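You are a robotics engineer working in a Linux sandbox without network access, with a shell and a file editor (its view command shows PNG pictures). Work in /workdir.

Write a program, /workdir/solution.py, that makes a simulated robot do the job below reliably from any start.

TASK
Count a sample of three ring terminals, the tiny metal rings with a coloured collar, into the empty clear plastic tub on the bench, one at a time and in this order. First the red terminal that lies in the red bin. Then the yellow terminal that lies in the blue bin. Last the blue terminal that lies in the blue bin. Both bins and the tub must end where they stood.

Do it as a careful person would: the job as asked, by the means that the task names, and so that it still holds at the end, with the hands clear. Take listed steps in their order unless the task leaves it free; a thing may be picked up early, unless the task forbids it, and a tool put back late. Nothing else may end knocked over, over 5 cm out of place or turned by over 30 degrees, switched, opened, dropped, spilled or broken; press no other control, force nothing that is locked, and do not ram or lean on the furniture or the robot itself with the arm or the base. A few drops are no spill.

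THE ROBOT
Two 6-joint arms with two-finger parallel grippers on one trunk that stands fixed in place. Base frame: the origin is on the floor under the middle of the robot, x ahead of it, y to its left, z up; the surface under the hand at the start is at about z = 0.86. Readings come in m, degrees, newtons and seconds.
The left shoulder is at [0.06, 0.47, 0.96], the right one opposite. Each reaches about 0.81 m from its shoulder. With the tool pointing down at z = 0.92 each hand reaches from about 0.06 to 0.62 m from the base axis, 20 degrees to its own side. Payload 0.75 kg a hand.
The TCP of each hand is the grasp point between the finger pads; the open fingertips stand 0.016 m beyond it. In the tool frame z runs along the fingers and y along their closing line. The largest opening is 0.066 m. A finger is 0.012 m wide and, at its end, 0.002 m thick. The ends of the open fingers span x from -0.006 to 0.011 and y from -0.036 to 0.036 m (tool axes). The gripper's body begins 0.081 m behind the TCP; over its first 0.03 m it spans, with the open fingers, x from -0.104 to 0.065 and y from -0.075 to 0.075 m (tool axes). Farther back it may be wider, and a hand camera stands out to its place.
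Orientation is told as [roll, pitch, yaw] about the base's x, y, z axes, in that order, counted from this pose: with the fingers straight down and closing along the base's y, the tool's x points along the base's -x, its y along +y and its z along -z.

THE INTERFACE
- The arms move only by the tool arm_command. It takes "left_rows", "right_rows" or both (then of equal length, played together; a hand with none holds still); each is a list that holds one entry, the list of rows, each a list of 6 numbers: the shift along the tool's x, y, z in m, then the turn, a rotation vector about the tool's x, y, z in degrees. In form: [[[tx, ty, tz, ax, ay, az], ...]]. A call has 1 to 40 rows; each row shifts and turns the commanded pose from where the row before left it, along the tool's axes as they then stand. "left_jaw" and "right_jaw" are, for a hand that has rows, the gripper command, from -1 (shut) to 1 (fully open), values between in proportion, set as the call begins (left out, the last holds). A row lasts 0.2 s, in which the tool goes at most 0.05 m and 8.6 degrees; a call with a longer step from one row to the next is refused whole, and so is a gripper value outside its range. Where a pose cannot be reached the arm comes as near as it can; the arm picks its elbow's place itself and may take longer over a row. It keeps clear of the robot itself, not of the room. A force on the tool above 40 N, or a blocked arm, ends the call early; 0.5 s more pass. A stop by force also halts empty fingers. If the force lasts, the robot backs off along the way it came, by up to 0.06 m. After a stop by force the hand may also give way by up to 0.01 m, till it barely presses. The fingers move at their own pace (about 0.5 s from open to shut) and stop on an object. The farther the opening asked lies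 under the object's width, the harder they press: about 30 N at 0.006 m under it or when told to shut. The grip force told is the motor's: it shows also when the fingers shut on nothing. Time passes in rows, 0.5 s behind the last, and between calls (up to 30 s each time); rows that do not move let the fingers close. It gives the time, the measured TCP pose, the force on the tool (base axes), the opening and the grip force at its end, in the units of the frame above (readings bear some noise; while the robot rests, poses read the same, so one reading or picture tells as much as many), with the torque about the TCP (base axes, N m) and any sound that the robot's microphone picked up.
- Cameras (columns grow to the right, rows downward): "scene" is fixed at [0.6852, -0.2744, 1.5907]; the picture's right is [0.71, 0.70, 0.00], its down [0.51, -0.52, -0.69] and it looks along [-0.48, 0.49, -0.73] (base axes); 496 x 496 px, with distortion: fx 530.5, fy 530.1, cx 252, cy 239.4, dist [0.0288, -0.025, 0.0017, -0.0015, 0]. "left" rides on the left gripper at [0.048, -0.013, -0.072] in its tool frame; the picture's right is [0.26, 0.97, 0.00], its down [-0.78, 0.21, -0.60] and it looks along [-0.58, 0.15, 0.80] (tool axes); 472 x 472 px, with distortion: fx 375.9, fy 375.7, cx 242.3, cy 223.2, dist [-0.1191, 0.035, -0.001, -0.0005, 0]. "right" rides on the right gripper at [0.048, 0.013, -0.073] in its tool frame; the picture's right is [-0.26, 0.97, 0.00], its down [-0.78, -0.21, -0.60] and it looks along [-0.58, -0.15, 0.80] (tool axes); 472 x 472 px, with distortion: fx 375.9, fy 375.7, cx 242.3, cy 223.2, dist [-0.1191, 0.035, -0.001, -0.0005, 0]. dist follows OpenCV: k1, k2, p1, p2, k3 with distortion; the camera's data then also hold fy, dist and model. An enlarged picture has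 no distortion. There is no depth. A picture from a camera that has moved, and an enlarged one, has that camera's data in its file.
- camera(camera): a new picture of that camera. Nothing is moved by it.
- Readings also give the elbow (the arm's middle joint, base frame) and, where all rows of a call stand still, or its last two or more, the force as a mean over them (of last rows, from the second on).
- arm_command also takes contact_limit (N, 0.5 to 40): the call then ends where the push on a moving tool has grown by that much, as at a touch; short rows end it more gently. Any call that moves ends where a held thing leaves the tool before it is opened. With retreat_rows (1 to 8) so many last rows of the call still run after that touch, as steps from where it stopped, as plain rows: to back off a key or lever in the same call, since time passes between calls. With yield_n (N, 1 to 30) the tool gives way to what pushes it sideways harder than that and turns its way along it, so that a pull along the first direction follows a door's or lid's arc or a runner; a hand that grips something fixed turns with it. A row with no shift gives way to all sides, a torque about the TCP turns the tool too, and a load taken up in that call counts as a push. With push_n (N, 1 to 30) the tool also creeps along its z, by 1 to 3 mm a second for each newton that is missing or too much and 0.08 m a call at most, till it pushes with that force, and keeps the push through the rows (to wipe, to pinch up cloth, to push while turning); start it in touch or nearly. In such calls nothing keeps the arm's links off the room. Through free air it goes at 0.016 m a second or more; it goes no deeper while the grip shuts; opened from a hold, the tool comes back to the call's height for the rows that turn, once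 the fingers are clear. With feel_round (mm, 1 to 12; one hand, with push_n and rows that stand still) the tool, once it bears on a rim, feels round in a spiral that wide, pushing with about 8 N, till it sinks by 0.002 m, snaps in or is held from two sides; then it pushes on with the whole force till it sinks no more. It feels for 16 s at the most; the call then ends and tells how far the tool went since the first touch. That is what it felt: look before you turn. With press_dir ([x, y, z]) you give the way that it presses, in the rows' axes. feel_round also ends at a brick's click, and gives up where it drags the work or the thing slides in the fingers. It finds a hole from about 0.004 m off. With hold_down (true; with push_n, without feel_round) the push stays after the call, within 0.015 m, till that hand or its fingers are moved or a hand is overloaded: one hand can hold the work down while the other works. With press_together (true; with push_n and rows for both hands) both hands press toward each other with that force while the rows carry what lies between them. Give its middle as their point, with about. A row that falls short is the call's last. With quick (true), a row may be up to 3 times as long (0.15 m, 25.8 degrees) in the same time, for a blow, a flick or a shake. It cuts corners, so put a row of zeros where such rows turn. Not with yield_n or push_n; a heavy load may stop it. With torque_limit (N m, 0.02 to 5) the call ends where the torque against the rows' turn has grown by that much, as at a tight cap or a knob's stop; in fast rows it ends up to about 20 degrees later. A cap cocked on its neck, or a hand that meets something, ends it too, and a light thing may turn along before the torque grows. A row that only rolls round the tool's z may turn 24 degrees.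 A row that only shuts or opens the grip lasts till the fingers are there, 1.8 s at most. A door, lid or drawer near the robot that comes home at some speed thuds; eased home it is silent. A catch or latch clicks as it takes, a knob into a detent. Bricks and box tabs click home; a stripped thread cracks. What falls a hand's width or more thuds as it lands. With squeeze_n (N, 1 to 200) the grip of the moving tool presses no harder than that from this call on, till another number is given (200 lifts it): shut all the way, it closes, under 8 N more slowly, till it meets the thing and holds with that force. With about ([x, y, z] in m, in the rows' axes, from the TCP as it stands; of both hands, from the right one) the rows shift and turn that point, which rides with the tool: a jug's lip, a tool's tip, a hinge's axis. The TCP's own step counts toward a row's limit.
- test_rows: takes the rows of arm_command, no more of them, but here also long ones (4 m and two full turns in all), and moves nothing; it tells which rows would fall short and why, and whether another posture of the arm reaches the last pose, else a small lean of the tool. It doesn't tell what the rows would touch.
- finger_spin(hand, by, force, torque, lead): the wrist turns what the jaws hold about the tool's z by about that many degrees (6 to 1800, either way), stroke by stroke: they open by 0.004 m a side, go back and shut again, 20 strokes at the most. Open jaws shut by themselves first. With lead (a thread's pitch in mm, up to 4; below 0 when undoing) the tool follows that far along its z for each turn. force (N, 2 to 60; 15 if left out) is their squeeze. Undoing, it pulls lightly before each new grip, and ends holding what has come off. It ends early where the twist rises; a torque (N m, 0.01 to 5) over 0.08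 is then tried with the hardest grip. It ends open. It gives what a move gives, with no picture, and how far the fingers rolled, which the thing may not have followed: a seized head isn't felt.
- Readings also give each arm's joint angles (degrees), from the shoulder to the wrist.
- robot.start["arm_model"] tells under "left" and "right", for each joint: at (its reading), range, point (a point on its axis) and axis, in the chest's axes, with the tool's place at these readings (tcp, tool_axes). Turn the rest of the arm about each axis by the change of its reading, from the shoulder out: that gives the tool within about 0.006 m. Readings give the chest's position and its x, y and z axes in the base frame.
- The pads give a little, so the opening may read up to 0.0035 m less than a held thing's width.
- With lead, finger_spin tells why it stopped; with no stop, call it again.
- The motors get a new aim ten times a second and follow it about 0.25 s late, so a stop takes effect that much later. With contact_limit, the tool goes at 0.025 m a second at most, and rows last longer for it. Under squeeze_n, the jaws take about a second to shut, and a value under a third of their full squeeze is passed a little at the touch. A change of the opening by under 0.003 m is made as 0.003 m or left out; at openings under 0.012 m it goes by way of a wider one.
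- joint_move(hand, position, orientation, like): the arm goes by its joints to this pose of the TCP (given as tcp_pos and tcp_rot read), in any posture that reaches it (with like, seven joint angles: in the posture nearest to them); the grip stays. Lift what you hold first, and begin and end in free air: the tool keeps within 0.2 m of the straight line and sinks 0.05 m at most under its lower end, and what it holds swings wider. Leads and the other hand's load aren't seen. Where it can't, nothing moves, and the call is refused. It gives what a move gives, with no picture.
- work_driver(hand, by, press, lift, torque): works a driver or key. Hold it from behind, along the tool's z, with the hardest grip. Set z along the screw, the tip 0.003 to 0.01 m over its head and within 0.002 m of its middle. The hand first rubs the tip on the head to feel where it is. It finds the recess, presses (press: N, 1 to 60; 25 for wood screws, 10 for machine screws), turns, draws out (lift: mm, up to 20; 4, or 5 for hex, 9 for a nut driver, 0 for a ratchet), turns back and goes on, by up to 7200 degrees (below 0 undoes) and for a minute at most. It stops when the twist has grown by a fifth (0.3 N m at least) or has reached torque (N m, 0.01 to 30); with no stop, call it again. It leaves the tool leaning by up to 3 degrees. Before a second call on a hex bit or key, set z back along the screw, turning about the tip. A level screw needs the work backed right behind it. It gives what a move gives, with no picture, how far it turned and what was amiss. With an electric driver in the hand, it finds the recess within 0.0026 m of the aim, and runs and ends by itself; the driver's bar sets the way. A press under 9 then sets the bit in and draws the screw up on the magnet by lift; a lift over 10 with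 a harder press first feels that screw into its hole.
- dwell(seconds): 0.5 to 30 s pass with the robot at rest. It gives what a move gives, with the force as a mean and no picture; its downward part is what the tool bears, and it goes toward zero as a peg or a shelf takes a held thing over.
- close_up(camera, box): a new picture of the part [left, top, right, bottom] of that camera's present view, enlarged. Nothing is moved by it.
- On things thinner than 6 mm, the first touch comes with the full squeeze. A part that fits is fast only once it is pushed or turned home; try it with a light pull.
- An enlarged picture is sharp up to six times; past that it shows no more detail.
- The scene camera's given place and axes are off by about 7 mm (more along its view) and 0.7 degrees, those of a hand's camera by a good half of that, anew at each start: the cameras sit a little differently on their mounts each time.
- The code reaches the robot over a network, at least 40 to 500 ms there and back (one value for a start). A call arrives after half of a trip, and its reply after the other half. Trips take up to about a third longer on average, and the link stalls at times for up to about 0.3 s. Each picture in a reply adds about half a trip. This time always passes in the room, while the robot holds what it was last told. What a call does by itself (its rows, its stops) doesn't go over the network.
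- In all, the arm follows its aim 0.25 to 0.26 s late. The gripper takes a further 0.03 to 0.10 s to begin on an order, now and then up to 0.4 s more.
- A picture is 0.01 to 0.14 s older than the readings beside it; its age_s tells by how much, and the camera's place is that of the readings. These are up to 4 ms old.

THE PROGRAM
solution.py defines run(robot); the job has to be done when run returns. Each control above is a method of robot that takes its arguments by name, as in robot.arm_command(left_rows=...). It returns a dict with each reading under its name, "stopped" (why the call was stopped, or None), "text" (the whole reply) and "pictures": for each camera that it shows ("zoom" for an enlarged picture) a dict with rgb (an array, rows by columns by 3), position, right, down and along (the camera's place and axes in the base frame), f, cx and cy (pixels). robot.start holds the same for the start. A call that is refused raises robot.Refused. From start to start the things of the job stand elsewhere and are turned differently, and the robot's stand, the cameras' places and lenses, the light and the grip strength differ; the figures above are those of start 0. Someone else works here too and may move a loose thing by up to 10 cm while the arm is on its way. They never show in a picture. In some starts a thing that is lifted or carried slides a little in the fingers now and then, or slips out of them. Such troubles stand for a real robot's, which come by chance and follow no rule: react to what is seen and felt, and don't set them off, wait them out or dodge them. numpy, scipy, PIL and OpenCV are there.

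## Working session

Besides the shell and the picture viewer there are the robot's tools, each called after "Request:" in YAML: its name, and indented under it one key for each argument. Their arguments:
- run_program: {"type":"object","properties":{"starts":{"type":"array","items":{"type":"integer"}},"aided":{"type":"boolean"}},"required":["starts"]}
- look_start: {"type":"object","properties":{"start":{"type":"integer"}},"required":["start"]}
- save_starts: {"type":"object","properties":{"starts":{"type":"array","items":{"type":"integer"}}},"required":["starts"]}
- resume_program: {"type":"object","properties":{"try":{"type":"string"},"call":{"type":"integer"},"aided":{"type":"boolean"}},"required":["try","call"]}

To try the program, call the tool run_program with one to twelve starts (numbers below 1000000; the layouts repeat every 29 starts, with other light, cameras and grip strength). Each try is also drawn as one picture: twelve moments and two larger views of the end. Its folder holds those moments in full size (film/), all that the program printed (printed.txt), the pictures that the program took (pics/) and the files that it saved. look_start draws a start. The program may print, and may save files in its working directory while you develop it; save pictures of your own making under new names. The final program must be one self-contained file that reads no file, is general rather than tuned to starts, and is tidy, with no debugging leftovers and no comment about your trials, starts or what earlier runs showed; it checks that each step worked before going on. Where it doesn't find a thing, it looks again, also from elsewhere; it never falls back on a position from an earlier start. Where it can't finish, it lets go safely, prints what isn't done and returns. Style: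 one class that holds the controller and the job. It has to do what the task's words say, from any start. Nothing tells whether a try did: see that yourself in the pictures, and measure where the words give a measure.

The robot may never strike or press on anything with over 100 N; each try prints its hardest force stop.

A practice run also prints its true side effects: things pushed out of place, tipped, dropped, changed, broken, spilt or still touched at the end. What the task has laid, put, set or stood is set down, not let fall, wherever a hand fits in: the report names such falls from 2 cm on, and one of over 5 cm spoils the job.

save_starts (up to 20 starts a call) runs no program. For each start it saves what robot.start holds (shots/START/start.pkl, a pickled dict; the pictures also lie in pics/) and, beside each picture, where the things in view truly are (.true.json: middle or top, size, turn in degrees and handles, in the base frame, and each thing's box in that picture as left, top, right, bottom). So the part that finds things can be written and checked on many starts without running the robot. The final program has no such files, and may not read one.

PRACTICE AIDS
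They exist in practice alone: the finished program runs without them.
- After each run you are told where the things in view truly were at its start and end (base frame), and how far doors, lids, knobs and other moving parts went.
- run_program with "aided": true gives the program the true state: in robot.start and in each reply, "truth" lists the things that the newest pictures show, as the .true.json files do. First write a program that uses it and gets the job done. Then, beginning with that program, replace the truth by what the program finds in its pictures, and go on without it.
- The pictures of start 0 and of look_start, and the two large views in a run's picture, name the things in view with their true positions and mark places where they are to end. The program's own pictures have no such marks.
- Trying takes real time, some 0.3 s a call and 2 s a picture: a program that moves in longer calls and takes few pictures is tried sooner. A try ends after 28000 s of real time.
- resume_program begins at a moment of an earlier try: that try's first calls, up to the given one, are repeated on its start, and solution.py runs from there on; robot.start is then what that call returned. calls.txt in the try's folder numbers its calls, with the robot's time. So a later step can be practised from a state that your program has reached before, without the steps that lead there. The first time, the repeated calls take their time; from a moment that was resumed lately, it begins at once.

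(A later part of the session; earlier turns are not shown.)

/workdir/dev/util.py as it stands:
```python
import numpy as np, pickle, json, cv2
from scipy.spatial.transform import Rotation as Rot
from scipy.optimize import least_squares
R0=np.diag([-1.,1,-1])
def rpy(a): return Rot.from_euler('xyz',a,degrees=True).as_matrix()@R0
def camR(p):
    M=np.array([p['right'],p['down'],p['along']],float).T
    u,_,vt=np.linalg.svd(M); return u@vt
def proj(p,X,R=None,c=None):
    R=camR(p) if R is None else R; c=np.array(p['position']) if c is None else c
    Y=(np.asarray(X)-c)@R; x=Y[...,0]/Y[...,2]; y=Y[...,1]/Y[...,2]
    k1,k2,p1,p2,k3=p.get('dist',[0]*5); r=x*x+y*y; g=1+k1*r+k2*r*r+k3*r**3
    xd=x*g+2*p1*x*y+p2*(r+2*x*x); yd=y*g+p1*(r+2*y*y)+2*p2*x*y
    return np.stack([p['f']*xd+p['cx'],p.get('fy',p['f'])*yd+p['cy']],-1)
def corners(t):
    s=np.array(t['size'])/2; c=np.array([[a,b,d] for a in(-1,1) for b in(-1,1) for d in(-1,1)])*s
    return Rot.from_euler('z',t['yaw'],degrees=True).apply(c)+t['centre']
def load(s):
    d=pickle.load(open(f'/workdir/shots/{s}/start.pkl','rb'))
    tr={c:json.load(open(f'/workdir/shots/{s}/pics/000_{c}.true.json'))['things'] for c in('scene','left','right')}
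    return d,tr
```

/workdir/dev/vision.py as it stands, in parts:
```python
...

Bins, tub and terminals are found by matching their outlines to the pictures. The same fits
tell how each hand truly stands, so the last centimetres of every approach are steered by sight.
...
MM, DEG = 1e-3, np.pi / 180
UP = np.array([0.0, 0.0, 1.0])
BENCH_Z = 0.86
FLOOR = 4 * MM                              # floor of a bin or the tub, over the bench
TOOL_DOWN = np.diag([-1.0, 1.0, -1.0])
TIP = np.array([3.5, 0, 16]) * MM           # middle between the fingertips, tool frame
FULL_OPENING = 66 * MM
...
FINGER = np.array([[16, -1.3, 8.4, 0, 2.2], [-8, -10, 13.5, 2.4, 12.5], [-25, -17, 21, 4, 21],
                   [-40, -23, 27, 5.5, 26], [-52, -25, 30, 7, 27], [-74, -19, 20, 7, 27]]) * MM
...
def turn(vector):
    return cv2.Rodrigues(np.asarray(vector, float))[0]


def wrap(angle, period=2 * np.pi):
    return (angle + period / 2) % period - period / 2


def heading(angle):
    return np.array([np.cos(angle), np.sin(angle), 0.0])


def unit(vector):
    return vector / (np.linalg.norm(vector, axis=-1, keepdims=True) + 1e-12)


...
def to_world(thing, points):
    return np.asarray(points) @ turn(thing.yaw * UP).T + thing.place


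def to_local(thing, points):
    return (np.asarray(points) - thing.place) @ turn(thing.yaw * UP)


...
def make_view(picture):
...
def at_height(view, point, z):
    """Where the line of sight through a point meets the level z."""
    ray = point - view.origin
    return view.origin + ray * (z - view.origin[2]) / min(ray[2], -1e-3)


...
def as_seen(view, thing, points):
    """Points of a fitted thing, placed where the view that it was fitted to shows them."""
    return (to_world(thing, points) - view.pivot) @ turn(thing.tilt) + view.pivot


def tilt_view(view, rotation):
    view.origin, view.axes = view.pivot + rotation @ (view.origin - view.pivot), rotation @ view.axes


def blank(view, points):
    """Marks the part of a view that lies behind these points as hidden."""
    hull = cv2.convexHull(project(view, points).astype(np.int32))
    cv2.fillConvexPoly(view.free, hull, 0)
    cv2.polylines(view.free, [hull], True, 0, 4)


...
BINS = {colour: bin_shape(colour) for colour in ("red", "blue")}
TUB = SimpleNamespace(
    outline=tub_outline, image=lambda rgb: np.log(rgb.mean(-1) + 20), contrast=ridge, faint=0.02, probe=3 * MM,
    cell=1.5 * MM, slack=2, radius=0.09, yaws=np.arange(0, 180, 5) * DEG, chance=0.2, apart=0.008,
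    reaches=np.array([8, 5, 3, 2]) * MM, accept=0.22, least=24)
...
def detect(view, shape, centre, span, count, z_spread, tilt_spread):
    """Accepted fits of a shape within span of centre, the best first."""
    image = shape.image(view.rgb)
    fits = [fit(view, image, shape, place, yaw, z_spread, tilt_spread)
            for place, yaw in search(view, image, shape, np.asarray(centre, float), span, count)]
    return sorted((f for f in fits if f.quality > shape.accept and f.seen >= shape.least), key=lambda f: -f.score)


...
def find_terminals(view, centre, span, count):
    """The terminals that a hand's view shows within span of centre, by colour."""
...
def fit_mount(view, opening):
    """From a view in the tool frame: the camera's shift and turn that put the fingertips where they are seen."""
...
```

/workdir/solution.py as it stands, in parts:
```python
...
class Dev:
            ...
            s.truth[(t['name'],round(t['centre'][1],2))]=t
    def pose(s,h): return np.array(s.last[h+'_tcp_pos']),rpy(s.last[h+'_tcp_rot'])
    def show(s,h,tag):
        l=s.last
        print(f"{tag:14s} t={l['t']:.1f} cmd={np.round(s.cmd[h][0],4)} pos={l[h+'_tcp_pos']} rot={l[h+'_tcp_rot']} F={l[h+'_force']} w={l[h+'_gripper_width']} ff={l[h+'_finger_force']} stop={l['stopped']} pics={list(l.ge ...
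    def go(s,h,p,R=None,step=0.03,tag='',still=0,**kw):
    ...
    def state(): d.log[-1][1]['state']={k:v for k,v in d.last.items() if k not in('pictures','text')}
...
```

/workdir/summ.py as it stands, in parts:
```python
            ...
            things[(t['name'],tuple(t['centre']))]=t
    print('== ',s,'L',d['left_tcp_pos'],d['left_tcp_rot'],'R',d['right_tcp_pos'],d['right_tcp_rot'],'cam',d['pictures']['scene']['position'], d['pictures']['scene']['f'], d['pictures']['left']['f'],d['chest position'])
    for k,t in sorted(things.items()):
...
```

```bash
cd /workdir/dev; cat > control.py <<'E'


# ---------------------------------------------------------------------------------- room for the hand
# A pose is [x, y, z, yaw, lean about x, lean about y] of the middle between the fingertips.

SHAPES = {"red bin": BINS["red"], "blue bin": BINS["blue"], "tub": TUB}
BIN_WALLS = SimpleNamespace(floor=np.array([86, 67]) * MM, rim=np.array([80, 70]) * MM, outer=np.array([97, 77]) * MM,
                            corner=3 * MM, height=90 * MM, front=52 * MM)
TUB_WALLS = SimpleNamespace(floor=np.array([67, 31.5]) * MM, rim=np.array([75.5, 39.5]) * MM,
                            outer=np.array([81, 45]) * MM, corner=19 * MM, height=61 * MM, front=61 * MM)
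WALLS = {"red bin": BIN_WALLS, "blue bin": BIN_WALLS, "tub": TUB_WALLS}
COLLAR = 3.25 * MM                          # height of a lying collar's axis
WRIST, REACH = 0.216, 0.582                 # the wrist lies so far behind the tips, and at most so far from the shoulder
LEANS = np.array([[0, 0]] + [size * DEG * heading(way * DEG)[:2]
                             for size in range(4, 40, 4) for way in range(0, 360, 20)])


def tool_axes(pose):
    return turn([*pose[4:], 0]) @ turn(pose[3] * UP) @ TOOL_DOWN


def finger_points(opening, side):
    """The corners of one finger's sections, tool frame."""
    return np.array([[[x, side * (opening / 2 + y), z] for x in (x0, x1) for y in (y0, y1)]
                     for z, x0, x1, y0, y1 in FINGER])


def hand_points(hand, opening):
    """Points along the hand's lower edges and its camera's line of sight, from the tips in tool axes."""
    points = []
    for side in (1, -1):
        sections = finger_points(opening, side)[:, 1::2]
        points += [np.linspace(a, b, 3, endpoint=False).reshape(-1, 3) for a, b in zip(sections, sections[1:])]
    camera = -13 * hand.side
    for x0, x1, y0, y1, z in np.array([[-19, 19, -76, 76, -75], [43, 65, camera - 12, camera + 12, -70],
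                                       [-106, -35, -26, 26, -99]]) * MM:
        points += [np.linspace([x, y0, z], [x, y1, z], int((y1 - y0) / 0.02) + 2) for x in (x0, x1)]
    points.append(np.linspace(TIP, np.array([48, camera, -72]) * MM, 8))
    return np.concatenate(points) - TIP


def overhang(name, thing, points, inside):
    """How far points lie outside a container's inner face, or, where inside is false, its outer face."""
    walls, local = WALLS[name], to_local(thing, points)
    level = np.clip(local[..., 2:] / walls.height, 0, 1)
    half = walls.floor + level * (walls.rim - walls.floor) if inside else walls.outer
    beyond = np.abs(local[..., :2]) - half + walls.corner
    return np.linalg.norm(np.maximum(beyond, 0), axis=-1) + np.minimum(beyond.max(-1), 0) - walls.corner


def clearance(name, thing, points, inside):
    """The least gap between a container's walls and each set of points that works inside or outside it."""
    walls, local = WALLS[name], to_local(thing, points)
    low = (local[..., 0] < -0.07) & (np.abs(local[..., 1]) < 0.055)
    above = local[..., 2] - np.where(low, walls.front, walls.height)
    return np.maximum(above, overhang(name, thing, points, inside) * (-1 if inside else 1)).min(-1)


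def stretch(hand, tips, axes):
    return np.linalg.norm(tips - WRIST * axes[..., 2] - hand.shoulder, axis=-1)


def roll(hand, pose):
    """The turn of the wrist's last joint that a pose asks for."""
    return wrap(pose[3] - np.arctan2(*(pose[:2] - hand.shoulder[:2])[::-1]))


def aim(hand, target, sight=np.zeros(3)):
    """The pose in which target's point lies at sight from the tips, leaning outward as far as reach demands."""
    outward = np.cross(unit((target[:3] - hand.shoulder) * [1, 1, 0]), UP)[:2]
    for extra in np.arange(0, 45) * DEG:
        pose = np.r_[target[:4], target[4:] + extra * outward]
        pose[:3] -= tool_axes(pose) @ sight
        if stretch(hand, pose[:3], tool_axes(pose)) < REACH:
            break
    return pose


# ---------------------------------------------------------------------------------- the job

JOB = (("red", "red bin"), ("yellow", "blue bin"), ("blue", "blue bin"))
CARRY_Z = BENCH_Z + 0.125
PICK_OPENING, RELEASE_OPENING = 18 * MM, 14 * MM
OPEN_SIGHT = np.array([-0.07, 0, 0.19])     # where the camera sees best with open fingers, from the tips
SHUT_SIGHT = np.array([-0.01, 0, 0.135])    # and with shut ones
BENCH_SPOTS = [np.array([x, y, BENCH_Z]) for x in (0.3, 0.46) for y in np.arange(-0.4, 0.5, 0.16)]


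class TerminalCounter:
    """Moves the arms, looks through the cameras and counts the terminals into the tub."""

    def __init__(self, robot):
        self.robot, self.state = robot, robot.start
        self.hands = [SimpleNamespace(
            name=name, side=side, shoulder=np.array(robot.start["chest position"]) + [0.06, 0.47 * side, 0],
            twist=np.eye(3), mount=SimpleNamespace(shift=np.zeros(3), skew=np.eye(3), quality=0), parked=False)
            for name, side in (("left", 1), ("right", -1))]
        self.things = {}                    # the bins and the tub, as last seen
        self.counted = {}                   # the terminals in the tub, by colour, in the tub's frame
        self.dump = []  #DBG

    def log(self, *words):  #DBG
        print("%.0f" % self.state["t"], *(np.round(w, 1) if isinstance(w, (float, np.ndarray, np.floating)) else w for w in words))  #DBG

    # ------------------------------------------------------------------------------ moving

    def read_axes(self, hand):
        return Rotation.from_euler("xyz", self.state[hand.name + "_tcp_rot"], degrees=True).as_matrix() @ TOOL_DOWN

    def pose(self, hand):
        """The hand's pose as read, with its axes put right by the twist that its camera has shown."""
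        read = self.read_axes(hand)
        axes = hand.twist @ read
        sine = np.cross(-UP, axes[:, 2])
        lean = unit(sine) * np.arctan2(np.linalg.norm(sine), -axes[2, 2])
        level = turn(-lean) @ axes @ TOOL_DOWN
        return np.r_[self.state[hand.name + "_tcp_pos"] + read @ TIP, np.arctan2(level[1, 0], level[0, 0]), lean[:2]]

    def opening(self, hand):
        return self.state[hand.name + "_gripper_width"]

    def holding(self, hand):
        return 3 * MM < self.opening(hand) < 13 * MM and self.state[hand.name + "_finger_force"] > 5

    def send(self, hand, rows, opening=None):
        orders = {hand.name + "_rows": [np.asarray(rows, float).tolist()]}
        if opening is not None:
            orders[hand.name + "_jaw"] = 2 * opening / FULL_OPENING - 1
        self.state, hand.parked = self.robot.arm_command(**orders), False
        if self.state["stopped"] or "reach" in self.state["text"]: self.log("STOP", self.state["stopped"], self.state["text"][:200])  #DBG
        return not self.state["stopped"]

    def grip(self, hand, opening):
        self.send(hand, np.zeros((3, 6)), opening)

    def nudge(self, hand, shift):
        self.send(hand, [[*shift @ self.read_axes(hand), 0, 0, 0]])

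    def move(self, hand, goal):
        """Moves by the difference between goal and the pose as read; false if the move was cut short."""
        start = self.pose(hand)
        way = goal - start
        way[3] = wrap(way[3])
        way[3] += 2 * np.pi * round((roll(hand, goal) - roll(hand, start) - way[3]) / (2 * np.pi))
        count = int(max(np.linalg.norm(way[:3]) / 0.025, np.linalg.norm(way[3:]) / (6 * DEG))) + 1
        poses = start + np.linspace(0, 1, count + 1)[:, None] * way
        axes = [hand.twist.T @ tool_axes(pose) for pose in poses]
        centres = [pose[:3] - frame @ TIP for pose, frame in zip(poses, axes)]
        rows = [np.r_[(centres[k + 1] - centres[k]) @ axes[k],
                      Rotation.from_matrix(axes[k].T @ axes[k + 1]).as_rotvec(degrees=True)] for k in range(count)]
        return all(self.send(hand, rows[k:k + 40]) for k in range(0, count, 40))

    def reach(self, hand, goal, tolerance):
        """Moves again and again, as friction holds the arm back, till it is within tolerance of goal."""
        goal = aim(hand, goal)
        for _ in range(4):
            miss = goal - self.pose(hand)
            if np.linalg.norm(miss[:3]) < tolerance and np.linalg.norm(wrap(miss[3:])) < 3 * DEG:
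                break
            if not self.move(hand, goal):
                return False
        return True

    def rise(self, hand):
        pose = self.pose(hand)
        return pose[2] > CARRY_Z - 0.01 or self.reach(hand, np.r_[pose[:2], CARRY_Z, pose[3:]], 0.01)

    def travel(self, hand, goal):
        """Goes over the rims of the bins to a pose at carrying height or above."""
        return self.rise(hand) and self.reach(hand, np.r_[goal[:2], max(goal[2], CARRY_Z), goal[3:]], 0.012)

    def park(self, hand):
        if not hand.parked:
            self.travel(hand, np.r_[hand.shoulder[:2] + [0.19, 0.04 * hand.side], BENCH_Z + 0.21, 0, 0, 0])
            hand.parked = True

    def lower(self, hand, z):
        """Creeps down to z; where the tips meet something first, takes the pressure off them."""
        held_back = 0
        for _ in range(20):
            before = self.pose(hand)[2]
            if before < z + 0.4 * MM or held_back > 4 * MM:
                break
            drop = np.clip(before - z, 0.7 * MM, 2 * MM)
            self.nudge(hand, -drop * UP)
            held_back = max(held_back + drop - before + self.pose(hand)[2], 0)
            self.log("   lower", (self.pose(hand)[2] - z) / MM, "held", held_back / MM, "Fz", float(self.state[hand.name + "_force"][2]))  #DBG
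        if held_back > 1.5 * MM:
            self.nudge(hand, (held_back + 5 * MM) * UP)

    # ------------------------------------------------------------------------------ looking

    def hand_view(self, hand, picture):
        """A view from a hand's camera, with its mount and the hand's twist put right and the fingers masked."""
        view, read, centre = make_view(picture), self.read_axes(hand), np.array(self.state[hand.name + "_tcp_pos"])
        if hand.mount.quality < 0.5 and self.opening(hand) > 0.9 * FULL_OPENING and "dist" in picture:
            own = SimpleNamespace(**{**vars(view), "origin": (view.origin - centre) @ read, "axes": read.T @ view.axes})
            hand.mount = max(hand.mount, fit_mount(own, self.opening(hand)), key=lambda mount: mount.quality)
            self.log("mount", hand.name, hand.mount.shift / MM, hand.mount.quality * 100)  #DBG
        view.origin, view.axes = view.origin + read @ hand.mount.shift, read @ hand.mount.skew @ read.T @ view.axes
        for side in (1, -1):
            blank(view, centre + finger_points(self.opening(hand), side).reshape(-1, 3) @ read.T)
        view.pivot = centre + read @ TIP
        tilt_view(view, hand.twist)
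        self.dump.append((self.state["t"], hand.name, dict(vars(view), rgb=picture["rgb"], free=view.free.astype(np.uint8)), self.pose(hand), {k: dict(vars(v)) for k, v in self.things.items()}))  #DBG
        return view

    def look(self, hand):
        picture = self.robot.camera(camera=hand.name)["pictures"][hand.name]
        return self.hand_view(hand, picture)

    def locate(self, hand, view, name, span):
        """Finds a container anew in a hand's view, and with it how the hand is truly turned."""
        known = self.things[name]
        fits = detect(view, SHAPES[name], np.r_[known.place[:2], BENCH_Z], span, 6, 4 * MM, 3 * DEG)
        if not fits:
            self.log("not located", name)  #DBG
            return False
        found = fits[0]
        drift = wrap(found.yaw - known.yaw, np.pi)
        swing = turn(-drift * UP) if abs(drift) < 12 * DEG else np.eye(3)
        hand.twist = swing @ turn(found.tilt) @ hand.twist
        tilt_view(view, swing @ turn(found.tilt))
        found.place = view.pivot + swing @ (found.place - view.pivot)
        found.yaw = known.yaw + (drift if abs(drift) >= 12 * DEG else 0)
        self.log("locate", name, hand.name[0], found.place / MM, "moved", (found.place - known.place) / MM, "drift", drift / DEG, "twist", Rotation.from_matrix(hand.twist).as_rotvec(degrees=True), "q", round(found.quality * 100), found.seen)  #DBG
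        self.things[name] = found
        return True

    def overview(self, names):
        """Finds containers from the scene camera, or failing that with the hands' cameras."""
        for hand in self.hands:
            self.park(hand)
        view, missing = make_view(self.robot.camera(camera="scene")["pictures"]["scene"]), []
        for name in names:
            fits = detect(view, SHAPES[name], [0.36, 0.05, BENCH_Z], [0.24, 0.48], 6, 0.012, 0.7 * DEG)
            if fits:
                self.things[name] = fits[0]
                fits[0].place = at_height(view, as_seen(view, fits[0], np.zeros(3)), BENCH_Z)
                self.log("scene", name, fits[0].place / MM, fits[0].yaw / DEG, round(fits[0].quality * 100))  #DBG
            else:
                missing.append(name)
        for spot in BENCH_SPOTS:
            if not missing:
                return
            _, view = self.look_at(spot)
            for name in list(missing):
                fits = detect(view, SHAPES[name], spot, 0.12, 6, 4 * MM, 3 * DEG)
                if fits and fits[0].score > 12:
                    self.things[name] = fits[0]
                    missing.remove(name)
        if missing:
            raise RuntimeError("found no " + " and no ".join(missing))

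    def look_at(self, spot, hand=None, yaw=0):
        """Looks down on a spot of the bench with the open hand that is nearest to it."""
        hand = hand or min(self.hands, key=lambda each: np.linalg.norm(each.shoulder - spot))
        for other in self.hands:
            if other is not hand:
                self.park(other)
        self.travel(hand, aim(hand, np.r_[spot[:2], BENCH_Z, yaw, 0, 0], OPEN_SIGHT))
        if self.opening(hand) < 0.9 * FULL_OPENING:
            self.grip(hand, FULL_OPENING)
        return hand, self.look(hand)

    def scan(self, hand, view, spot):
        """The terminals about a spot, after a fresh look at the containers there."""
        for name, thing in list(self.things.items()):
            if np.linalg.norm(thing.place - spot) < 0.07:
                self.locate(hand, view, name, 0.11)
        found = find_terminals(view, np.r_[spot[:2], BENCH_Z + FLOOR], 0.11, 12)
        self.log("scan", *("%s %s %.0f q%.0f" % (c, np.round(t.place / MM), t.yaw / DEG, t.quality * 100) for c, t in found.items()))  #DBG
        return found

    def find(self, colour, near):
        """Looks for a terminal at near, then at ever farther places; gives it with the hand that saw it."""
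        spots = [thing.place + [shift, 0, 0] for thing in self.things.values() for shift in (0, 0.05)] + BENCH_SPOTS
        for spot in [near] + sorted(spots, key=lambda each: np.linalg.norm(each - near)):
            hand, view = self.look_at(spot)
            terminal = self.scan(hand, view, spot).get(colour)
            if terminal:
                return hand, terminal
        raise RuntimeError(f"found no {colour} terminal")

    def container_of(self, place):
        return next((name for name, thing in self.things.items() if overhang(name, thing, place, False) < -4 * MM), None)

    # ------------------------------------------------------------------------------ planning

    def plan(self, hand, spots, yaws, points, cost):
        """The best pose that puts the hand's lowest point on the floor at one of the spots, with its clearance."""
        best, within = (-np.inf, None, -np.inf), self.container_of(spots.mean(0))
        for yaw, lean in itertools.product(yaws, LEANS):
            pose = np.r_[spots.mean(0), yaw, lean]
            axes = tool_axes(pose)
            turned = points @ axes.T
            depth = (COLLAR + turned[:, 2].min()) / -axes[2, 2]
            tips = spots + COLLAR * UP + depth * axes[:, 2]
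            score = -cost(yaw, axes, depth) - 0.12 * np.linalg.norm(lean) / DEG - 0.5 * abs(roll(hand, pose))
            score = np.where(stretch(hand, tips, axes) < REACH, score, -np.inf)
            if abs(roll(hand, pose)) > 155 * DEG or score.max() + 12 <= best[0]:
                continue
            gaps = np.min([clearance(name, thing, tips[:, None] + turned, name == within) - 5 * MM * (name != within)
                           for name, thing in self.things.items()], 0)
            score += np.minimum(gaps / MM, 12) + 2 * np.minimum(gaps / MM - 4, 0)
            k = score.argmax()
            if score[k] > best[0]:
                best = score[k], np.r_[tips[k], yaw, lean], gaps[k]
        return best[1:]

    def plan_grasp(self, hand, terminal):
        shifts = np.array([0, -3, 3]) * MM
        yaws = terminal.yaw + np.add.outer([0, 180], [0, -10, 10, -20, 20]).ravel() * DEG
        return self.plan(
            hand, terminal.place + shifts[:, None] * heading(terminal.yaw), yaws, hand_points(hand, PICK_OPENING),
            lambda yaw, axes, depth: (np.abs(shifts) / MM * 0.5 + 0.15 * abs(wrap(yaw - terminal.yaw, np.pi)) / DEG
                                      + 2 * max(2 - depth / MM, 0)))

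    def plan_release(self, hand, load):
        """Where to set the load down: across the tub, clear of its walls and of what lies in it already."""
        tub = self.things["tub"]
        spots = np.array([[x, y, FLOOR] for x in np.arange(-44, 45, 4) * MM for y in np.arange(-20, 21, 4) * MM])
        crowding = sum(np.maximum(26 - np.abs(spots[:, 0] - other[0]) / MM, 0) for other in self.counted.values())
        world = to_world(tub, spots)
        distance = np.linalg.norm(world - hand.shoulder, axis=1)
        return self.plan(hand, world, tub.yaw + np.array([90, -90]) * DEG,
                         np.r_[hand_points(hand, RELEASE_OPENING), load],
                         lambda yaw, axes, depth: 0.6 * crowding + 40 * (distance - distance.min()))

    # ------------------------------------------------------------------------------ steps

    def pick(self, hand, terminal, deeper):
        """Goes down on a terminal by sight and grips its collar; gives its corners in the hand, or None."""
        pose, gap = self.plan_grasp(hand, terminal)
        self.log("grasp", pose[:3] / MM, pose[3:] / DEG, "gap", gap / MM)  #DBG
        if gap < 0:
            raise RuntimeError(f"no room for the fingers at the {terminal.colour} terminal")
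        if not self.travel(hand, pose):
            return None
        self.grip(hand, PICK_OPENING)
        for height in np.array([110, 60, 28, 13]) * MM:
            if not self.reach(hand, pose + [0, 0, height, 0, 0, 0], 2 * MM + 0.08 * height):
                return None
            leeway = 6 * MM + 0.15 * height
            seen = find_terminals(self.look(hand), terminal.place, leeway, 4).get(terminal.colour)
            if not seen or abs(wrap(seen.yaw - terminal.yaw)) > 20 * DEG:
                self.log("lost sight at", height / MM)  #DBG
                return None
            self.log("  h", (self.pose(hand)[2] - pose[2]) / MM, "shift", (seen.place - terminal.place) / MM, wrap(seen.yaw - terminal.yaw) / DEG, "tilt", seen.tilt[:2] / DEG, "q", round(seen.quality * 100), seen.seen)  #DBG
            pose, terminal = pose + np.r_[seen.place - terminal.place, wrap(seen.yaw - terminal.yaw), 0, 0], seen
        self.move(hand, pose + [0, 0, 5 * MM, 0, 0, 0])
        self.lower(hand, pose[2] + 0.7 * MM - deeper)
        self.log("  at", (self.pose(hand) - pose)[:3] / MM, wrap(self.pose(hand) - pose)[3:] / DEG)  #DBG
        self.grip(hand, 0)
        self.log("  grip", self.opening(hand) / MM)  #DBG
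        if not self.holding(hand):
            return None
        here = self.pose(hand)
        corners = to_world(terminal, np.array([[-8, -3, 0], [-8, 3, 0], [23, -5, 0], [23, 5, 0]]) * MM)
        return (corners - here[:3]) @ tool_axes(here)

    def put(self, hand, load):
        """Carries what the hand holds into the tub and sets it down; gives the place, or None."""
        for _ in range(4):
            pose, _ = self.plan_release(hand, load)
            self.travel(hand, aim(hand, np.r_[self.things["tub"].place, pose[3], 0, 0], SHUT_SIGHT))
            if not self.holding(hand):
                return None
            if not self.locate(hand, self.look(hand), "tub", 0.11):
                self.overview(["tub"])
                continue
            pose, gap = self.plan_release(hand, load)
            self.log("release", pose[:3] / MM, pose[3:] / DEG, "gap", gap / MM, "local", to_local(self.things["tub"], pose[:3]) / MM)  #DBG
            if gap < 0:
                raise RuntimeError("no room for the hand in the tub")
            self.travel(hand, pose)
            for height in np.array([75, 30]) * MM:
                before = self.things["tub"].place
                self.reach(hand, pose + [0, 0, height, 0, 0, 0], 4 * MM)
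                if not self.holding(hand):
                    return None
                if not self.locate(hand, self.look(hand), "tub", 0.012):
                    break
                pose[:3] += self.things["tub"].place - before
            else:
                self.move(hand, pose + [0, 0, 10 * MM, 0, 0, 0])
                self.lower(hand, pose[2] + 3 * MM)
                self.grip(hand, RELEASE_OPENING)
                return self.pose(hand)[:3]
        raise RuntimeError("could not find the way into the tub")

    def count(self, colour, home):
        """Brings one terminal from its bin into the tub, till it is seen lying there."""
        near, misses, hand, terminal = self.things[home].place, 0, None, None
        for _ in range(10):
            if not terminal:
                hand, terminal = self.find(colour, near)
            if self.container_of(terminal.place) == "tub":
                self.counted[colour] = to_local(self.things["tub"], terminal.place)
                return
            load, near, terminal = self.pick(hand, terminal, min(misses, 2) * 2 * MM), terminal.place, None
            if load is None:
                misses += self.opening(hand) < 3 * MM
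                self.grip(hand, PICK_OPENING)
            elif self.put(hand, load) is None:
                near = self.pose(hand)[:3]
            else:
                near = self.things["tub"].place
                _, view = self.look_at(near, hand, self.pose(hand)[3])
                terminal = self.scan(hand, view, near).get(colour)
        raise RuntimeError(f"the {colour} terminal did not stay in the fingers")

    def run(self):
        try:
            self.overview(SHAPES)
            for colour, home in JOB:
                self.count(colour, home)
        except (RuntimeError, self.robot.Refused) as trouble:
            left = ", ".join(colour for colour, _ in JOB if colour not in self.counted)
            print(f"Not done: {trouble}. Terminals not in the tub: {left}.")
        else:
            print("The red, the yellow and the blue terminal are in the tub.")
        for hand in self.hands:
            self.park(hand)
        import pickle; pickle.dump(self.dump, open("dump.pkl", "wb"))  #DBG


def run(robot):
    TerminalCounter(robot).run()
E
cat > build.sh <<'E'
#!/bin/bash
cd /workdir/dev
if [ "$1" = final ]; then cat vision.py control.py | grep -v '#DBG' | cat -s > /tmp/x.py; cat vision.py control.py | grep -v '#DBG' > ../solution.py
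else cat vision.py control.py $1 > ../solution.py; fi
cp ../solution.py sol.py; python -c "import sol"
E
chmod +x build.sh; ./build.sh
cat > t_plan.py <<'E'
from sol import *
from util import load
import time
np.set_printoptions(precision=0,suppress=True,linewidth=200)
for s in range(20):
    d,tr=load(s); T=sum(tr.values(),[])
    c=TerminalCounter(SimpleNamespace(start=d))
    for n,k,o in(('tub','tub',0),('red bin','REJ',90),('blue bin','COUNT',90)):
        t=[t for t in T if k in t['name']][0]; c.things[n]=SimpleNamespace(place=np.r_[t['centre'][:2],.86],yaw=(t['yaw']+o)*DEG)
    load_=np.array([[8,-3,.7],[8,3,.7],[-23,-5,.7],[-23,5,.7]])*MM; o=''; t0=time.time()
    for col,h in(('r',0),('y',1),('b',1)):
        p,g=c.plan_release(c.hands[h],load_); l=to_local(c.things['tub'],p[:3]); c.counted[col]=l
        o+=f" | {l[:2]*1e3} roll{roll(c.hands[h],p)/DEG:.0f} lean{p[4:]/DEG} gap{g*1e3:.0f}"
    print(s,o,'%.1f'%(time.time()-t0))
E
python t_plan.py
```

```text
0  | [-44.   8.] roll-37 lean[ 8. 14.] gap12 | [-12.   8.] roll15 lean[ 12. -21.] gap1 | [16.  8.] roll17 lean[ 12. -21.] gap1 2.9
1  | [-16.   8.] roll-11 lean[ 8. -3.] gap11 | [12. -8.] roll41 lean[-8.  3.] gap11 | [-43. -12.] roll36 lean[-12.  10.] gap10 4.8
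2  | [-39. -12.] roll59 lean[12. 10.] gap12 | [ 39. -12.] roll-59 lean[-12.  10.] gap12 | [ 4. -8.] roll-61 lean[-4.  7.] gap11 4.3
3  | [-28.  -8.] roll50 lean[6. 5.] gap12 | [28.  8.] roll103 lean[-6. -5.] gap12 | [ 0. -8.] roll-80 lean[6. 5.] gap12 2.8
4  | [-0. -8.] roll52 lean[-4.  7.] gap12 | [32. -8.] roll-71 lean[-4.  7.] gap12 | [-28.  -8.] roll-73 lean[11.  4.] gap11 3.3
5  | [-32.   8.] roll-42 lean[8. 3.] gap12 | [-4. -4.] roll2 lean[-3.  3.] gap10 | [24. -4.] roll5 lean[-3.  3.] gap10 2.5
6  | [-32.   8.] roll-17 lean[4. 7.] gap11 | [-4.  8.] roll-129 lean[ 9. -8.] gap12 | [23. 15.] roll-128 lean[19. -7.] gap9 3.2
7  | [-28.   8.] roll-39 lean[8. 3.] gap11 | [-0. -8.] roll18 lean[-8. -3.] gap11 | [28. -8.] roll21 lean[-8. -3.] gap11 2.9
8  | [12.  8.] roll46 lean[6. 5.] gap12 | [-28.  -8.] roll101 lean[-6. -5.] gap12 | [40.  4.] roll-82 lean[12.  0.] gap11 4.6
9  | [28.  8.] roll71 lean[4. 7.] gap12 | [-24.   8.] roll-58 lean[-6.  5.] gap11 | [-0.  8.] roll-59 lean[4. 7.] gap12 3.8
10  | [16.  8.] roll74 lean[-6.  5.] gap12 | [-12.   8.] roll-50 lean[-6.  5.] gap12 | [-43.  11.] roll-49 lean[-19.   7.] gap11 5.2
11  | [28. -8.] roll-0 lean[4. 7.] gap11 | [0. 8.] roll57 lean[-4. -7.] gap11 | [-28.  -8.] roll-123 lean[ 8. -3.] gap11 2.3
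12  | [-4. -8.] roll-0 lean[8. 0.] gap12 | [20. -8.] roll-116 lean[8. 0.] gap11 | [-40.  -0.] roll67 lean[ 12. -21.] gap8 4.2
13  | [-28.   8.] roll-85 lean[ 8. -3.] gap11 | [16. 12.] roll154 lean[11. -4.] gap11 | [40. 15.] roll156 lean[  3. -16.] gap8 3.9
14  | [-32.   8.] roll-52 lean[8. 3.] gap11 | [-4. -4.] roll3 lean[2. 3.] gap7 | [24.  0.] roll6 lean[-1. -4.] gap7 3.5
15  | [16. -8.] roll-21 lean[ 8. -3.] gap11 | [ -6. -16.] roll-149 lean[ 26. -10.] gap4 | [ -6. -16.] roll-149 lean[ 26. -10.] gap4 1.9
16  | [40. -8.] roll-41 lean[ 8. 14.] gap12 | [12. -8.] roll23 lean[ 12. -10.] gap2 | [-12.  -8.] roll25 lean[ 10. -17.] gap2 2.6
17  | [-28.  -8.] roll62 lean[4. 7.] gap11 | [16. -8.] roll-54 lean[4. 7.] gap11 | [44.  8.] roll130 lean[-19.  -7.] gap11 4.8
18  | [-28.  -8.] roll37 lean[6. 5.] gap11 | [28.  8.] roll106 lean[-6. -5.] gap11 | [  0. -12.] roll-77 lean[9. 8.] gap12 3.2
19  | [-28.  -8.] roll17 lean[8. 3.] gap11 | [28.  8.] roll81 lean[-8. -3.] gap11 | [ 0. -8.] roll-100 lean[8. 3.] gap11 2.4
```

```bash
cd /workdir/dev; cat > t_plan2.py <<'E'
import sol
from sol import *
from util import load
np.set_printoptions(precision=0,suppress=True,linewidth=200)
for reach in(0.582,0.592):
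  sol.REACH=reach
  for s in (0,15,16,14,13):
    d,tr=load(s); T=sum(tr.values(),[])
    c=TerminalCounter(SimpleNamespace(start=d))
    for n,k,o in(('tub','tub',0),('red bin','REJ',90),('blue bin','COUNT',90)):
        t=[t for t in T if k in t['name']][0]; c.things[n]=SimpleNamespace(place=np.r_[t['centre'][:2],.86],yaw=(t['yaw']+o)*DEG)
    tub=c.things['tub']; h=c.hands[1]; o=''
    spots=np.array([[x,y,FLOOR] for x in(-12,0,12) for y in np.arange(-24,25,2)])*[MM,MM,1]
    for nm,ld,yaws in(('fwd',1,[90,-90]),('rev',-1,[90,-90]),('along',1,[0,180]),('any',1,np.arange(0,360,15))):
        load_=np.array([[8,-3,.7],[8,3,.7],[-23,-5,.7],[-23,5,.7]])*MM*[ld,1,1]+[ld*0.003,0,0]
        p,g=c.plan(h,to_world(tub,spots),tub.yaw+np.array(yaws)*DEG,np.r_[hand_points(h,0.0125),load_],lambda *a:0); l=to_local(tub,p[:3])
        o+=f" | {nm} {l[:2]*1e3} y{wrap(p[3]-tub.yaw)/DEG:.0f} roll{roll(h,p)/DEG:.0f} lean{np.linalg.norm(p[4:])/DEG:.0f} gap{g*1e3:.0f}"
    print(s,o)
E
python t_plan2.py
```

```text
0  | fwd [12. 12.] y90 roll17 lean20 gap2 | rev [-13.  15.] y90 roll14 lean20 gap6 | along [-13.  17.] y-180 roll104 lean20 gap5 | any [-13.  17.] y-180 roll104 lean20 gap5
15  | fwd [ 14. -19.] y90 roll-150 lean28 gap4 | rev [ 12. -11.] y90 roll-150 lean24 gap1 | along [ 15. -18.] y0 roll120 lean28 gap3 | any [ 14. -19.] y90 roll-150 lean28 gap4
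16  | fwd [ 0. -8.] y-90 roll24 lean20 gap3 | rev [ 13. -13.] y-90 roll23 lean20 gap9 | along [  0. -12.] y-180 roll-66 lean20 gap5 | any [ 12. -16.] y105 roll-142 lean20 gap6
14  | fwd [-12.  -6.] y90 roll2 lean4 gap8 | rev [-0.  6.] y90 roll3 lean4 gap10 | along [-12.   4.] y-180 roll92 lean4 gap7 | any [-12.  -6.] y90 roll2 lean4 gap8
13  | fwd [12.  8.] y-90 roll153 lean12 gap11 | rev [12. 12.] y90 roll-27 lean12 gap9 | along [12.  8.] y-180 roll63 lean12 gap6 | any [12.  8.] y-90 roll153 lean12 gap11
0  | fwd [-0. 10.] y90 roll16 lean16 gap3 | rev [-13.  13.] y90 roll14 lean20 gap9 | along [-12.  16.] y0 roll-76 lean16 gap5 | any [-12.  16.] y0 roll-76 lean16 gap5
15  | fwd [  1. -16.] y90 roll-149 lean24 gap6 | rev [ 13. -15.] y-90 roll30 lean24 gap5 | along [ 13. -16.] y-180 roll-60 lean24 gap5 | any [  1. -16.] y90 roll-149 lean24 gap6
16  | fwd [-0. -4.] y-90 roll24 lean20 gap5 | rev [ 12. -12.] y-90 roll23 lean16 gap10 | along [  0. -10.] y-180 roll-66 lean16 gap6 | any [  0. -10.] y-180 roll-66 lean16 gap6
14  | fwd [-12.   2.] y90 roll2 lean0 gap10 | rev [-12.   2.] y90 roll2 lean0 gap10 | along [-12.  -0.] y-180 roll92 lean0 gap7 | any [-12.   2.] y90 roll2 lean0 gap10
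13  | fwd [12.  8.] y-90 roll153 lean8 gap11 | rev [ 0. 10.] y90 roll-28 lean12 gap10 | along [12.  8.] y-180 roll63 lean8 gap6 | any [12.  8.] y-90 roll153 lean8 gap11
```

```bash
cd /workdir/dev; python - <<'E'
s=open('control.py').read()
s=s.replace("0.216, 0.582  ","0.216, 0.592  ")
s=s.replace("tips - WRIST * axes[..., 2] - hand.shoulder","tips - WRIST * axes[:, 2] @ hand.twist - hand.shoulder")
s=s.replace("for size in range(4, 40, 4) for way in range(0, 360, 20)","for size in range(3, 40, 3) for way in range(0, 360, 15)")
s=s.replace("PICK_OPENING, RELEASE_OPENING = 18 * MM, 14 * MM","PICK_OPENING, RELEASE_OPENING = 18 * MM, 13 * MM")
s=s.replace("shifts = np.array([0, -3, 3]) * MM","shifts = np.array([2.5, 0, -3]) * MM")
s=s.replace("np.abs(shifts) / MM * 0.5","(shifts[0] - shifts) / MM * 0.5")
s=s.replace("""        spots = np.array([[x, y, FLOOR] for x in np.arange(-44, 45, 4) * MM for y in np.arange(-20, 21, 4) * MM])
""","""        spots = np.array([[x, y, z] for x in range(-42, 43, 14) for y in range(-21, 22, 3) for z in (0, 7)]) * MM
""")
s=s.replace("world = to_world(tub, spots)","world = to_world(tub, spots + FLOOR * UP)")
s=s.replace("0.6 * crowding + 40 * (distance - distance.min()))","0.6 * crowding + 40 * (distance - distance.min()) + spots[:, 2] / MM)")
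open('control.py','w').write(s)
E
./build.sh; python t_plan.py
```

```text
0  | [-28.   6.] roll-38 lean[5. 3.] gap12 | [0. 6.] roll16 lean[  9. -16.] gap3 | [28.  9.] roll18 lean[ 12. -21.] gap2 4.0
1  | [-28.   6.] roll-9 lean[2. 9.] gap12 | [-0. -6.] roll40 lean[-5.  3.] gap11 | [28. -9.] roll42 lean[-6. -6.] gap11 3.7
2  | [-14.  -6.] roll60 lean[-8.  4.] gap12 | [42.  6.] roll123 lean[-17.  -5.] gap12 | [ 14. -12.] roll-60 lean[-11.  11.] gap11 6.7
3  | [-28.  -9.] roll50 lean[6. 6.] gap11 | [28.  6.] roll103 lean[-9. -2.] gap12 | [-0. -6.] roll-79 lean[9. 2.] gap12 4.9
4  | [-28.  -9.] roll50 lean[10.  6.] gap11 | [28. -9.] roll-71 lean[-4.  8.] gap11 | [-0. -6.] roll-72 lean[4. 4.] gap12 4.6
5  | [-28.   6.] roll-42 lean[6. 2.] gap11 | [-0. -6.] roll2 lean[-3.  5.] gap12 | [28. -6.] roll5 lean[-6. -2.] gap11 4.0
6  | [-28.   6.] roll-17 lean[3. 5.] gap11 | [-0. 12.] roll-129 lean[12. -3.] gap12 | [27.  9.] roll-128 lean[ 13. -13.] gap11 4.6
7  | [-28.   6.] roll-39 lean[5. 3.] gap11 | [-0. -6.] roll18 lean[-4.  4.] gap11 | [28. -6.] roll21 lean[-6. -2.] gap11 3.8
8  | [28. 12.] roll45 lean[8. 8.] gap11 | [-28.  -6.] roll101 lean[-9. -2.] gap12 | [0. 6.] roll-81 lean[9. 2.] gap12 5.3
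9  | [28.  9.] roll71 lean[5. 8.] gap12 | [-28.   9.] roll-58 lean[-10.   6.] gap11 | [0. 6.] roll-59 lean[3. 5.] gap12 5.5
10  | [28.  6.] roll74 lean[2. 6.] gap11 | [-14.   9.] roll-50 lean[-6.  6.] gap11 | [-42.  -6.] roll133 lean[-13.  -8.] gap12 7.2
11  | [28. -6.] roll-0 lean[0. 9.] gap12 | [0. 9.] roll57 lean[-5. -8.] gap11 | [-28.  -6.] roll-123 lean[ 6. -2.] gap11 3.1
12  | [ 0. -6.] roll0 lean[2. 6.] gap12 | [28. -6.] roll-116 lean[4. 4.] gap10 | [-28.  -3.] roll-114 lean[ 11. -11.] gap10 4.3
13  | [-28.   6.] roll-85 lean[ 6. -2.] gap12 | [14.  9.] roll153 lean[ 9. -2.] gap12 | [42. 14.] roll156 lean[ -0. -15.] gap10 6.1
14  | [-28.   6.] roll-52 lean[6. 2.] gap12 | [-0. -6.] roll4 lean[-2.  2.] gap9 | [28. -6.] roll6 lean[-2.  2.] gap9 4.3
15  | [28. -6.] roll-19 lean[4. 4.] gap11 | [  2. -13.] roll-149 lean[ 21. -12.] gap6 | [-39. -15.] roll-146 lean[ 26. -15.] gap4 3.2
16  | [28. -6.] roll-42 lean[5. 3.] gap11 | [-0. -3.] roll24 lean[  5. -17.] gap4 | [-41.  -6.] roll27 lean[  7. -26.] gap3 3.3
17  | [-28.  -9.] roll63 lean[5. 8.] gap12 | [14. -6.] roll-54 lean[3. 5.] gap11 | [ 41. -12.] roll-52 lean[-16.   9.] gap11 6.2
18  | [-14.  -6.] roll38 lean[-6.  6.] gap12 | [28.  6.] roll105 lean[-5. -3.] gap11 | [-42.  -6.] roll-77 lean[15.  0.] gap12 4.4
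19  | [-14.  -6.] roll19 lean[0. 6.] gap12 | [28.  6.] roll80 lean[-6. -2.] gap12 | [-42.  -9.] roll-100 lean[17. -5.] gap12 3.6
```

Request:
run_program:
  starts: [1]

```text
start 1: the program ran to its end; ended at 44 s after 26 calls; force stops 0; side effects: none; picture: runs/007_start1/film.png
truly, at the start (base frame, m): ring terminal middle [0.321, 0.27, 0.867], turned -90.0 degrees; weighing tub middle [0.287, -0.013, 0.89], turned 13.0 degrees; ring terminal middle [0.32, -0.19, 0.867], turned -90.0 degrees; ring terminal middle [0.32, -0.15, 0.867], turned -90.0 degrees; blue COUNT bin middle [0.32, -0.17, 0.905], turned -90.0 degrees; red REJECTS bin middle [0.32, 0.27, 0.905], turned -90.0 degrees; sleeved busbar middle [0.485, -0.185, 0.869], turned -92.0 degrees; sleeved busbar middle [0.537, -0.185, 0.869], turned -92.0 degrees; sponge middle [0.51, -0.36, 0.876]; press lever middle [0.568, 0.344, 1.14], turned to -0.0 degrees (shut 0.0, open 70.0); test splice middle [0.477, 0.35, 0.868], turned -89.0 degrees; sleeved busbar middle [0.589, -0.185, 0.869], turned -87.0 degrees; press ram middle [0.565, 0.38, 1.015], slid to -0.0 (shut 0.0, open 0.038); oven temperature dial middle [0.675, -0.035, 0.96], turned to 0.0 degrees (shut 0.0, open 240.0)
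truly, at the end (base frame, m): ring terminal middle [0.215, 0.026, 0.863], turned 135.0 degrees; weighing tub middle [0.287, -0.013, 0.89], turned 13.0 degrees; ring terminal middle [0.32, -0.19, 0.867], turned -90.0 degrees; ring terminal middle [0.32, -0.15, 0.867], turned -90.0 degrees; test splice middle [0.477, 0.5, 0.868], turned -94.0 degrees; red REJECTS bin middle [0.32, 0.27, 0.905], turned -90.0 degrees; digital scale tare button middle [0.514, -0.605, 0.879], slid to -0.0 (shut 0.0, open 0.002); test splice middle [0.477, 0.35, 0.868], turned -89.0 degrees; sponge middle [0.51, -0.36, 0.876]; rubber stamp middle [0.52, -0.72, 0.899], turned -85.0 degrees; blue COUNT bin middle [0.32, -0.17, 0.905], turned -90.0 degrees; digital scale middle [0.6, -0.55, 0.869], turned -90.0 degrees
truly, parts that move: press lever turns from 0 (shut) to 70 (open) degrees: -0 at the start, -0 to -0 on the way, -0 at the end; press ram slides from 0 (shut) to 38 (open) mm: -0 at the start, -0 to -0 on the way, -0 at the end; oven temperature dial turns from 0 (shut) to 240 (open) degrees: 0 at the start, 0 to 0 on the way, 0 at the end; counter reset button slides from 0 (shut) to 3 (open) mm: -0 at the start, -0 to -0 on the way, -0 at the end; oven tray slides from 0 (shut) to 165 (open) mm: 0 at the start, 0 to 0 on the way, 0 at the end; oven switch turns from -25 (shut) to 25 (open) degrees: -25 at the start, -25 to -25 on the way, -25 at the end; digital scale tare button slides from 0 (shut) to 2 (open) mm: -0 at the start, -0 to -0 on the way, -0 at the end
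7 scene red bin [308.7 287.7 860. ] -0.4 58
7 scene blue bin [ 309.2 -161.7  860. ] -0.4 48
7 scene tub [274.3  -1.9 860. ] 13.5 38
11 mount left [ 0.9 -4.   5.1] 60.7
11 locate red bin l [314.3 268.  860.6] moved [  5.6 -19.7   0.6] drift 2.5 twist [ 2.1 -1.  -2.5] q 76 51
11 scan red [303. 267. 863.] 2 q70
11 grasp [305.4 267.  862.6] [2.3 0.  0. ] gap 3.0
17   h 115.0 shift [4.2 0.  4.5] -1.7 tilt [-0.7  0.4] q 65 48
18   h 59.0 shift [1.6 1.5 1.2] 0.3 tilt [-0.2 -0.9] q 73 48
20   h 28.4 shift [ 0.2  0.2 -2. ] 0.3 tilt [-0.3 -0.3] q 73 44
21   h 12.8 shift [ 0.  -0.1  0.1] 0.1 tilt [-0.5 -0.4] q 75 48
23    lower 2.0 held 0.0 Fz 7.3
24    lower 0.0 held 0.0 Fz 7.0
24   at [0.9 1.5 0.7] [ 0.2 -0.  -0.2]
26   grip 5.5
33 STOP stopped in row 12 (left hand): the held thing left the tool; the commanded pose is now the measured one t: 32.8
left_tcp_pos: [0.2793, 0.0317, 1.0224]
left_tcp_rot: [-0.5, -2.7, -66.0]
left_force: [6.1, -11.7, 6.7]
left_torque: [0.32, 0.25, -0.02]
left_gripper_width: 0.0
left_finger_force: 20.6
left_joi
38 scan red [214.  37. 863.] -136 q68
38 grasp [214.9  41.8 869.5] [-115.8  -37.7  -10.1] gap -2.1
Not done: no room for the fingers at the red terminal. Terminals not in the tub: red, yellow, blue.
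```

View /workdir/runs/007_start1/film.png

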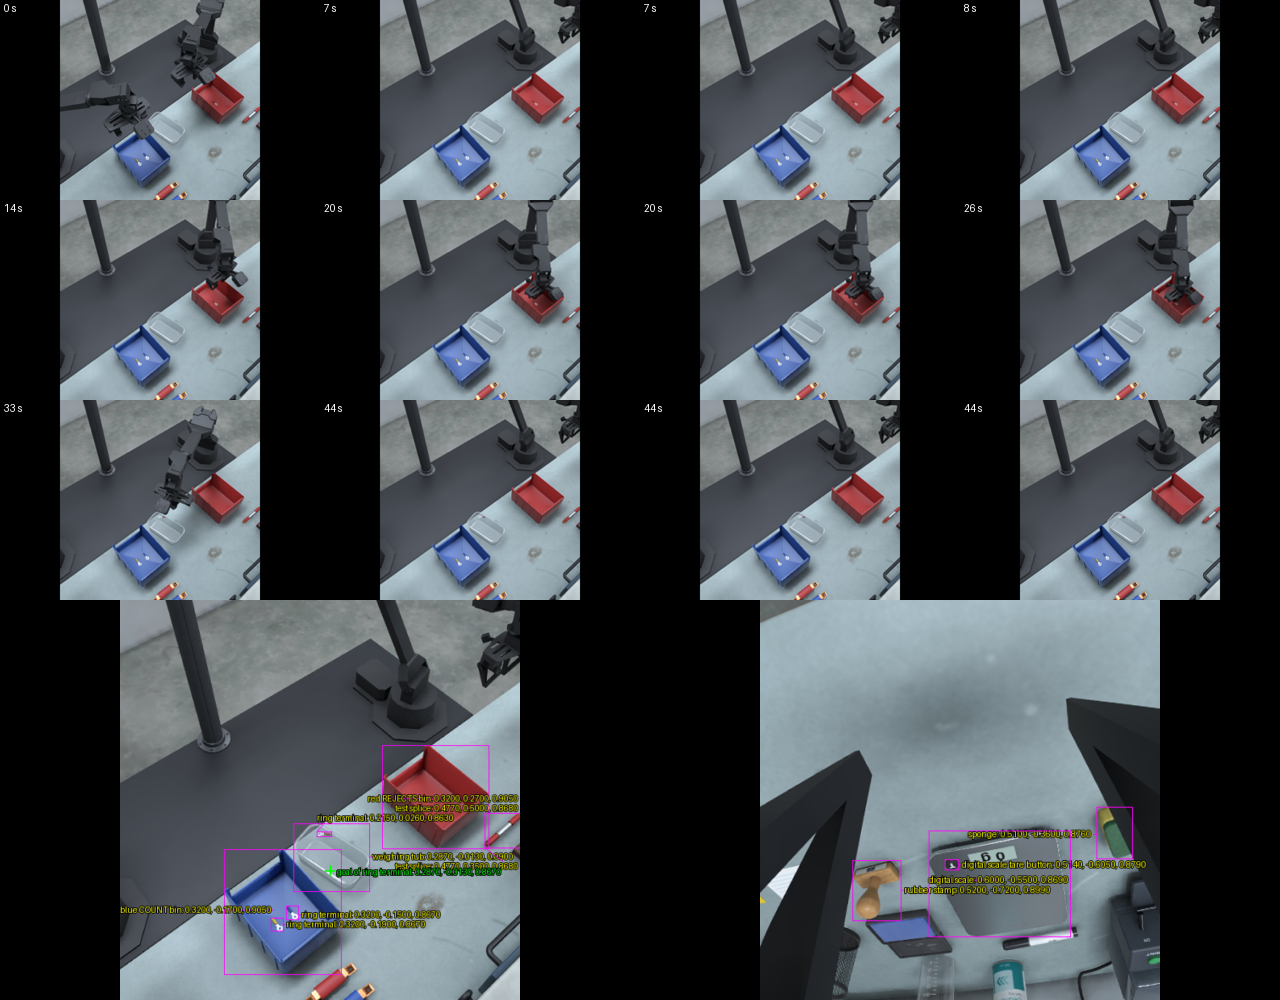

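```bash
cd /workdir/runs/007_start1; ls . pics film; cat calls.txt | cut -c1-200
```

```text
.:
calls.txt
dump.pkl
film
film.png
pics
printed.txt
solution.py

film:
00_0s.png
01_7s.png
02_7s.png
03_8s.png
04_14s.png
05_20s.png
06_20s.png
07_26s.png
08_33s.png
09_44s.png
10_44s.png
11_44s.png

pics:
000_left.json
000_left.png
000_right.json
000_right.png
000_scene.json
000_scene.png
004_scene.json
004_scene.png
006_left.json
006_left.png
011_left.json
011_left.png
013_left.json
013_left.png
016_left.json
016_left.png
018_left.json
018_left.png
030_left.json
030_left.png
1 3.8 s arm_command
2 7.3 s arm_command
3 7.5 s camera
4 11.0 s arm_command
5 11.2 s camera
6 14.3 s arm_command
7 16.0 s arm_command
8 16.9 s arm_command
9 17.0 s camera
10 18.5 s arm_command
11 18.7 s camera
12 20.0 s arm_command
13 20.2 s camera
14 21.3 s arm_command
15 21.5 s camera
16 22.6 s arm_command
17 23.4 s arm_command
18 24.3 s arm_command
19 25.7 s arm_command
20 28.4 s arm_command
21 29.3 s arm_command
22 32.8 s arm_command
23 35.9 s arm_command
24 37.5 s arm_command
25 37.7 s camera
26 44.2 s arm_command
```

```bash
cd /workdir/dev; cat > p6.py <<'E'

def run(robot):
    st=dict(robot.start); st.setdefault("chest position",[0,0,0.96]); robot.start=st
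    c=TerminalCounter(robot); h=c.hands[0]
    def snap(t):
        robot.close_up(camera="left",box=[190,90,350,250]); print(t,c.state['t'],c.opening(h),c.state['left_finger_force'],c.state['stopped'])
    snap('grip')
    p=c.pose(h)
    c.move(h,p+[0,0,0.05,0,0,0]); snap('up')
    for k in range(3):
        c.move(h,p+[0.02*(-1)**k,0,0.04,0.3*(-1)**k,0,0]); snap('side')
    c.state=robot.dwell(seconds=10); snap('dwell')
    c.rise(h); snap('rise')
    for k in range(2):
        c.move(h,np.r_[p[:2]+[0.03,0.03*(-1)**k],CARRY_Z,1.0*(-1)**k,0,0]); snap('side')
E
./build.sh p6.py
```

```text
(no output)
```

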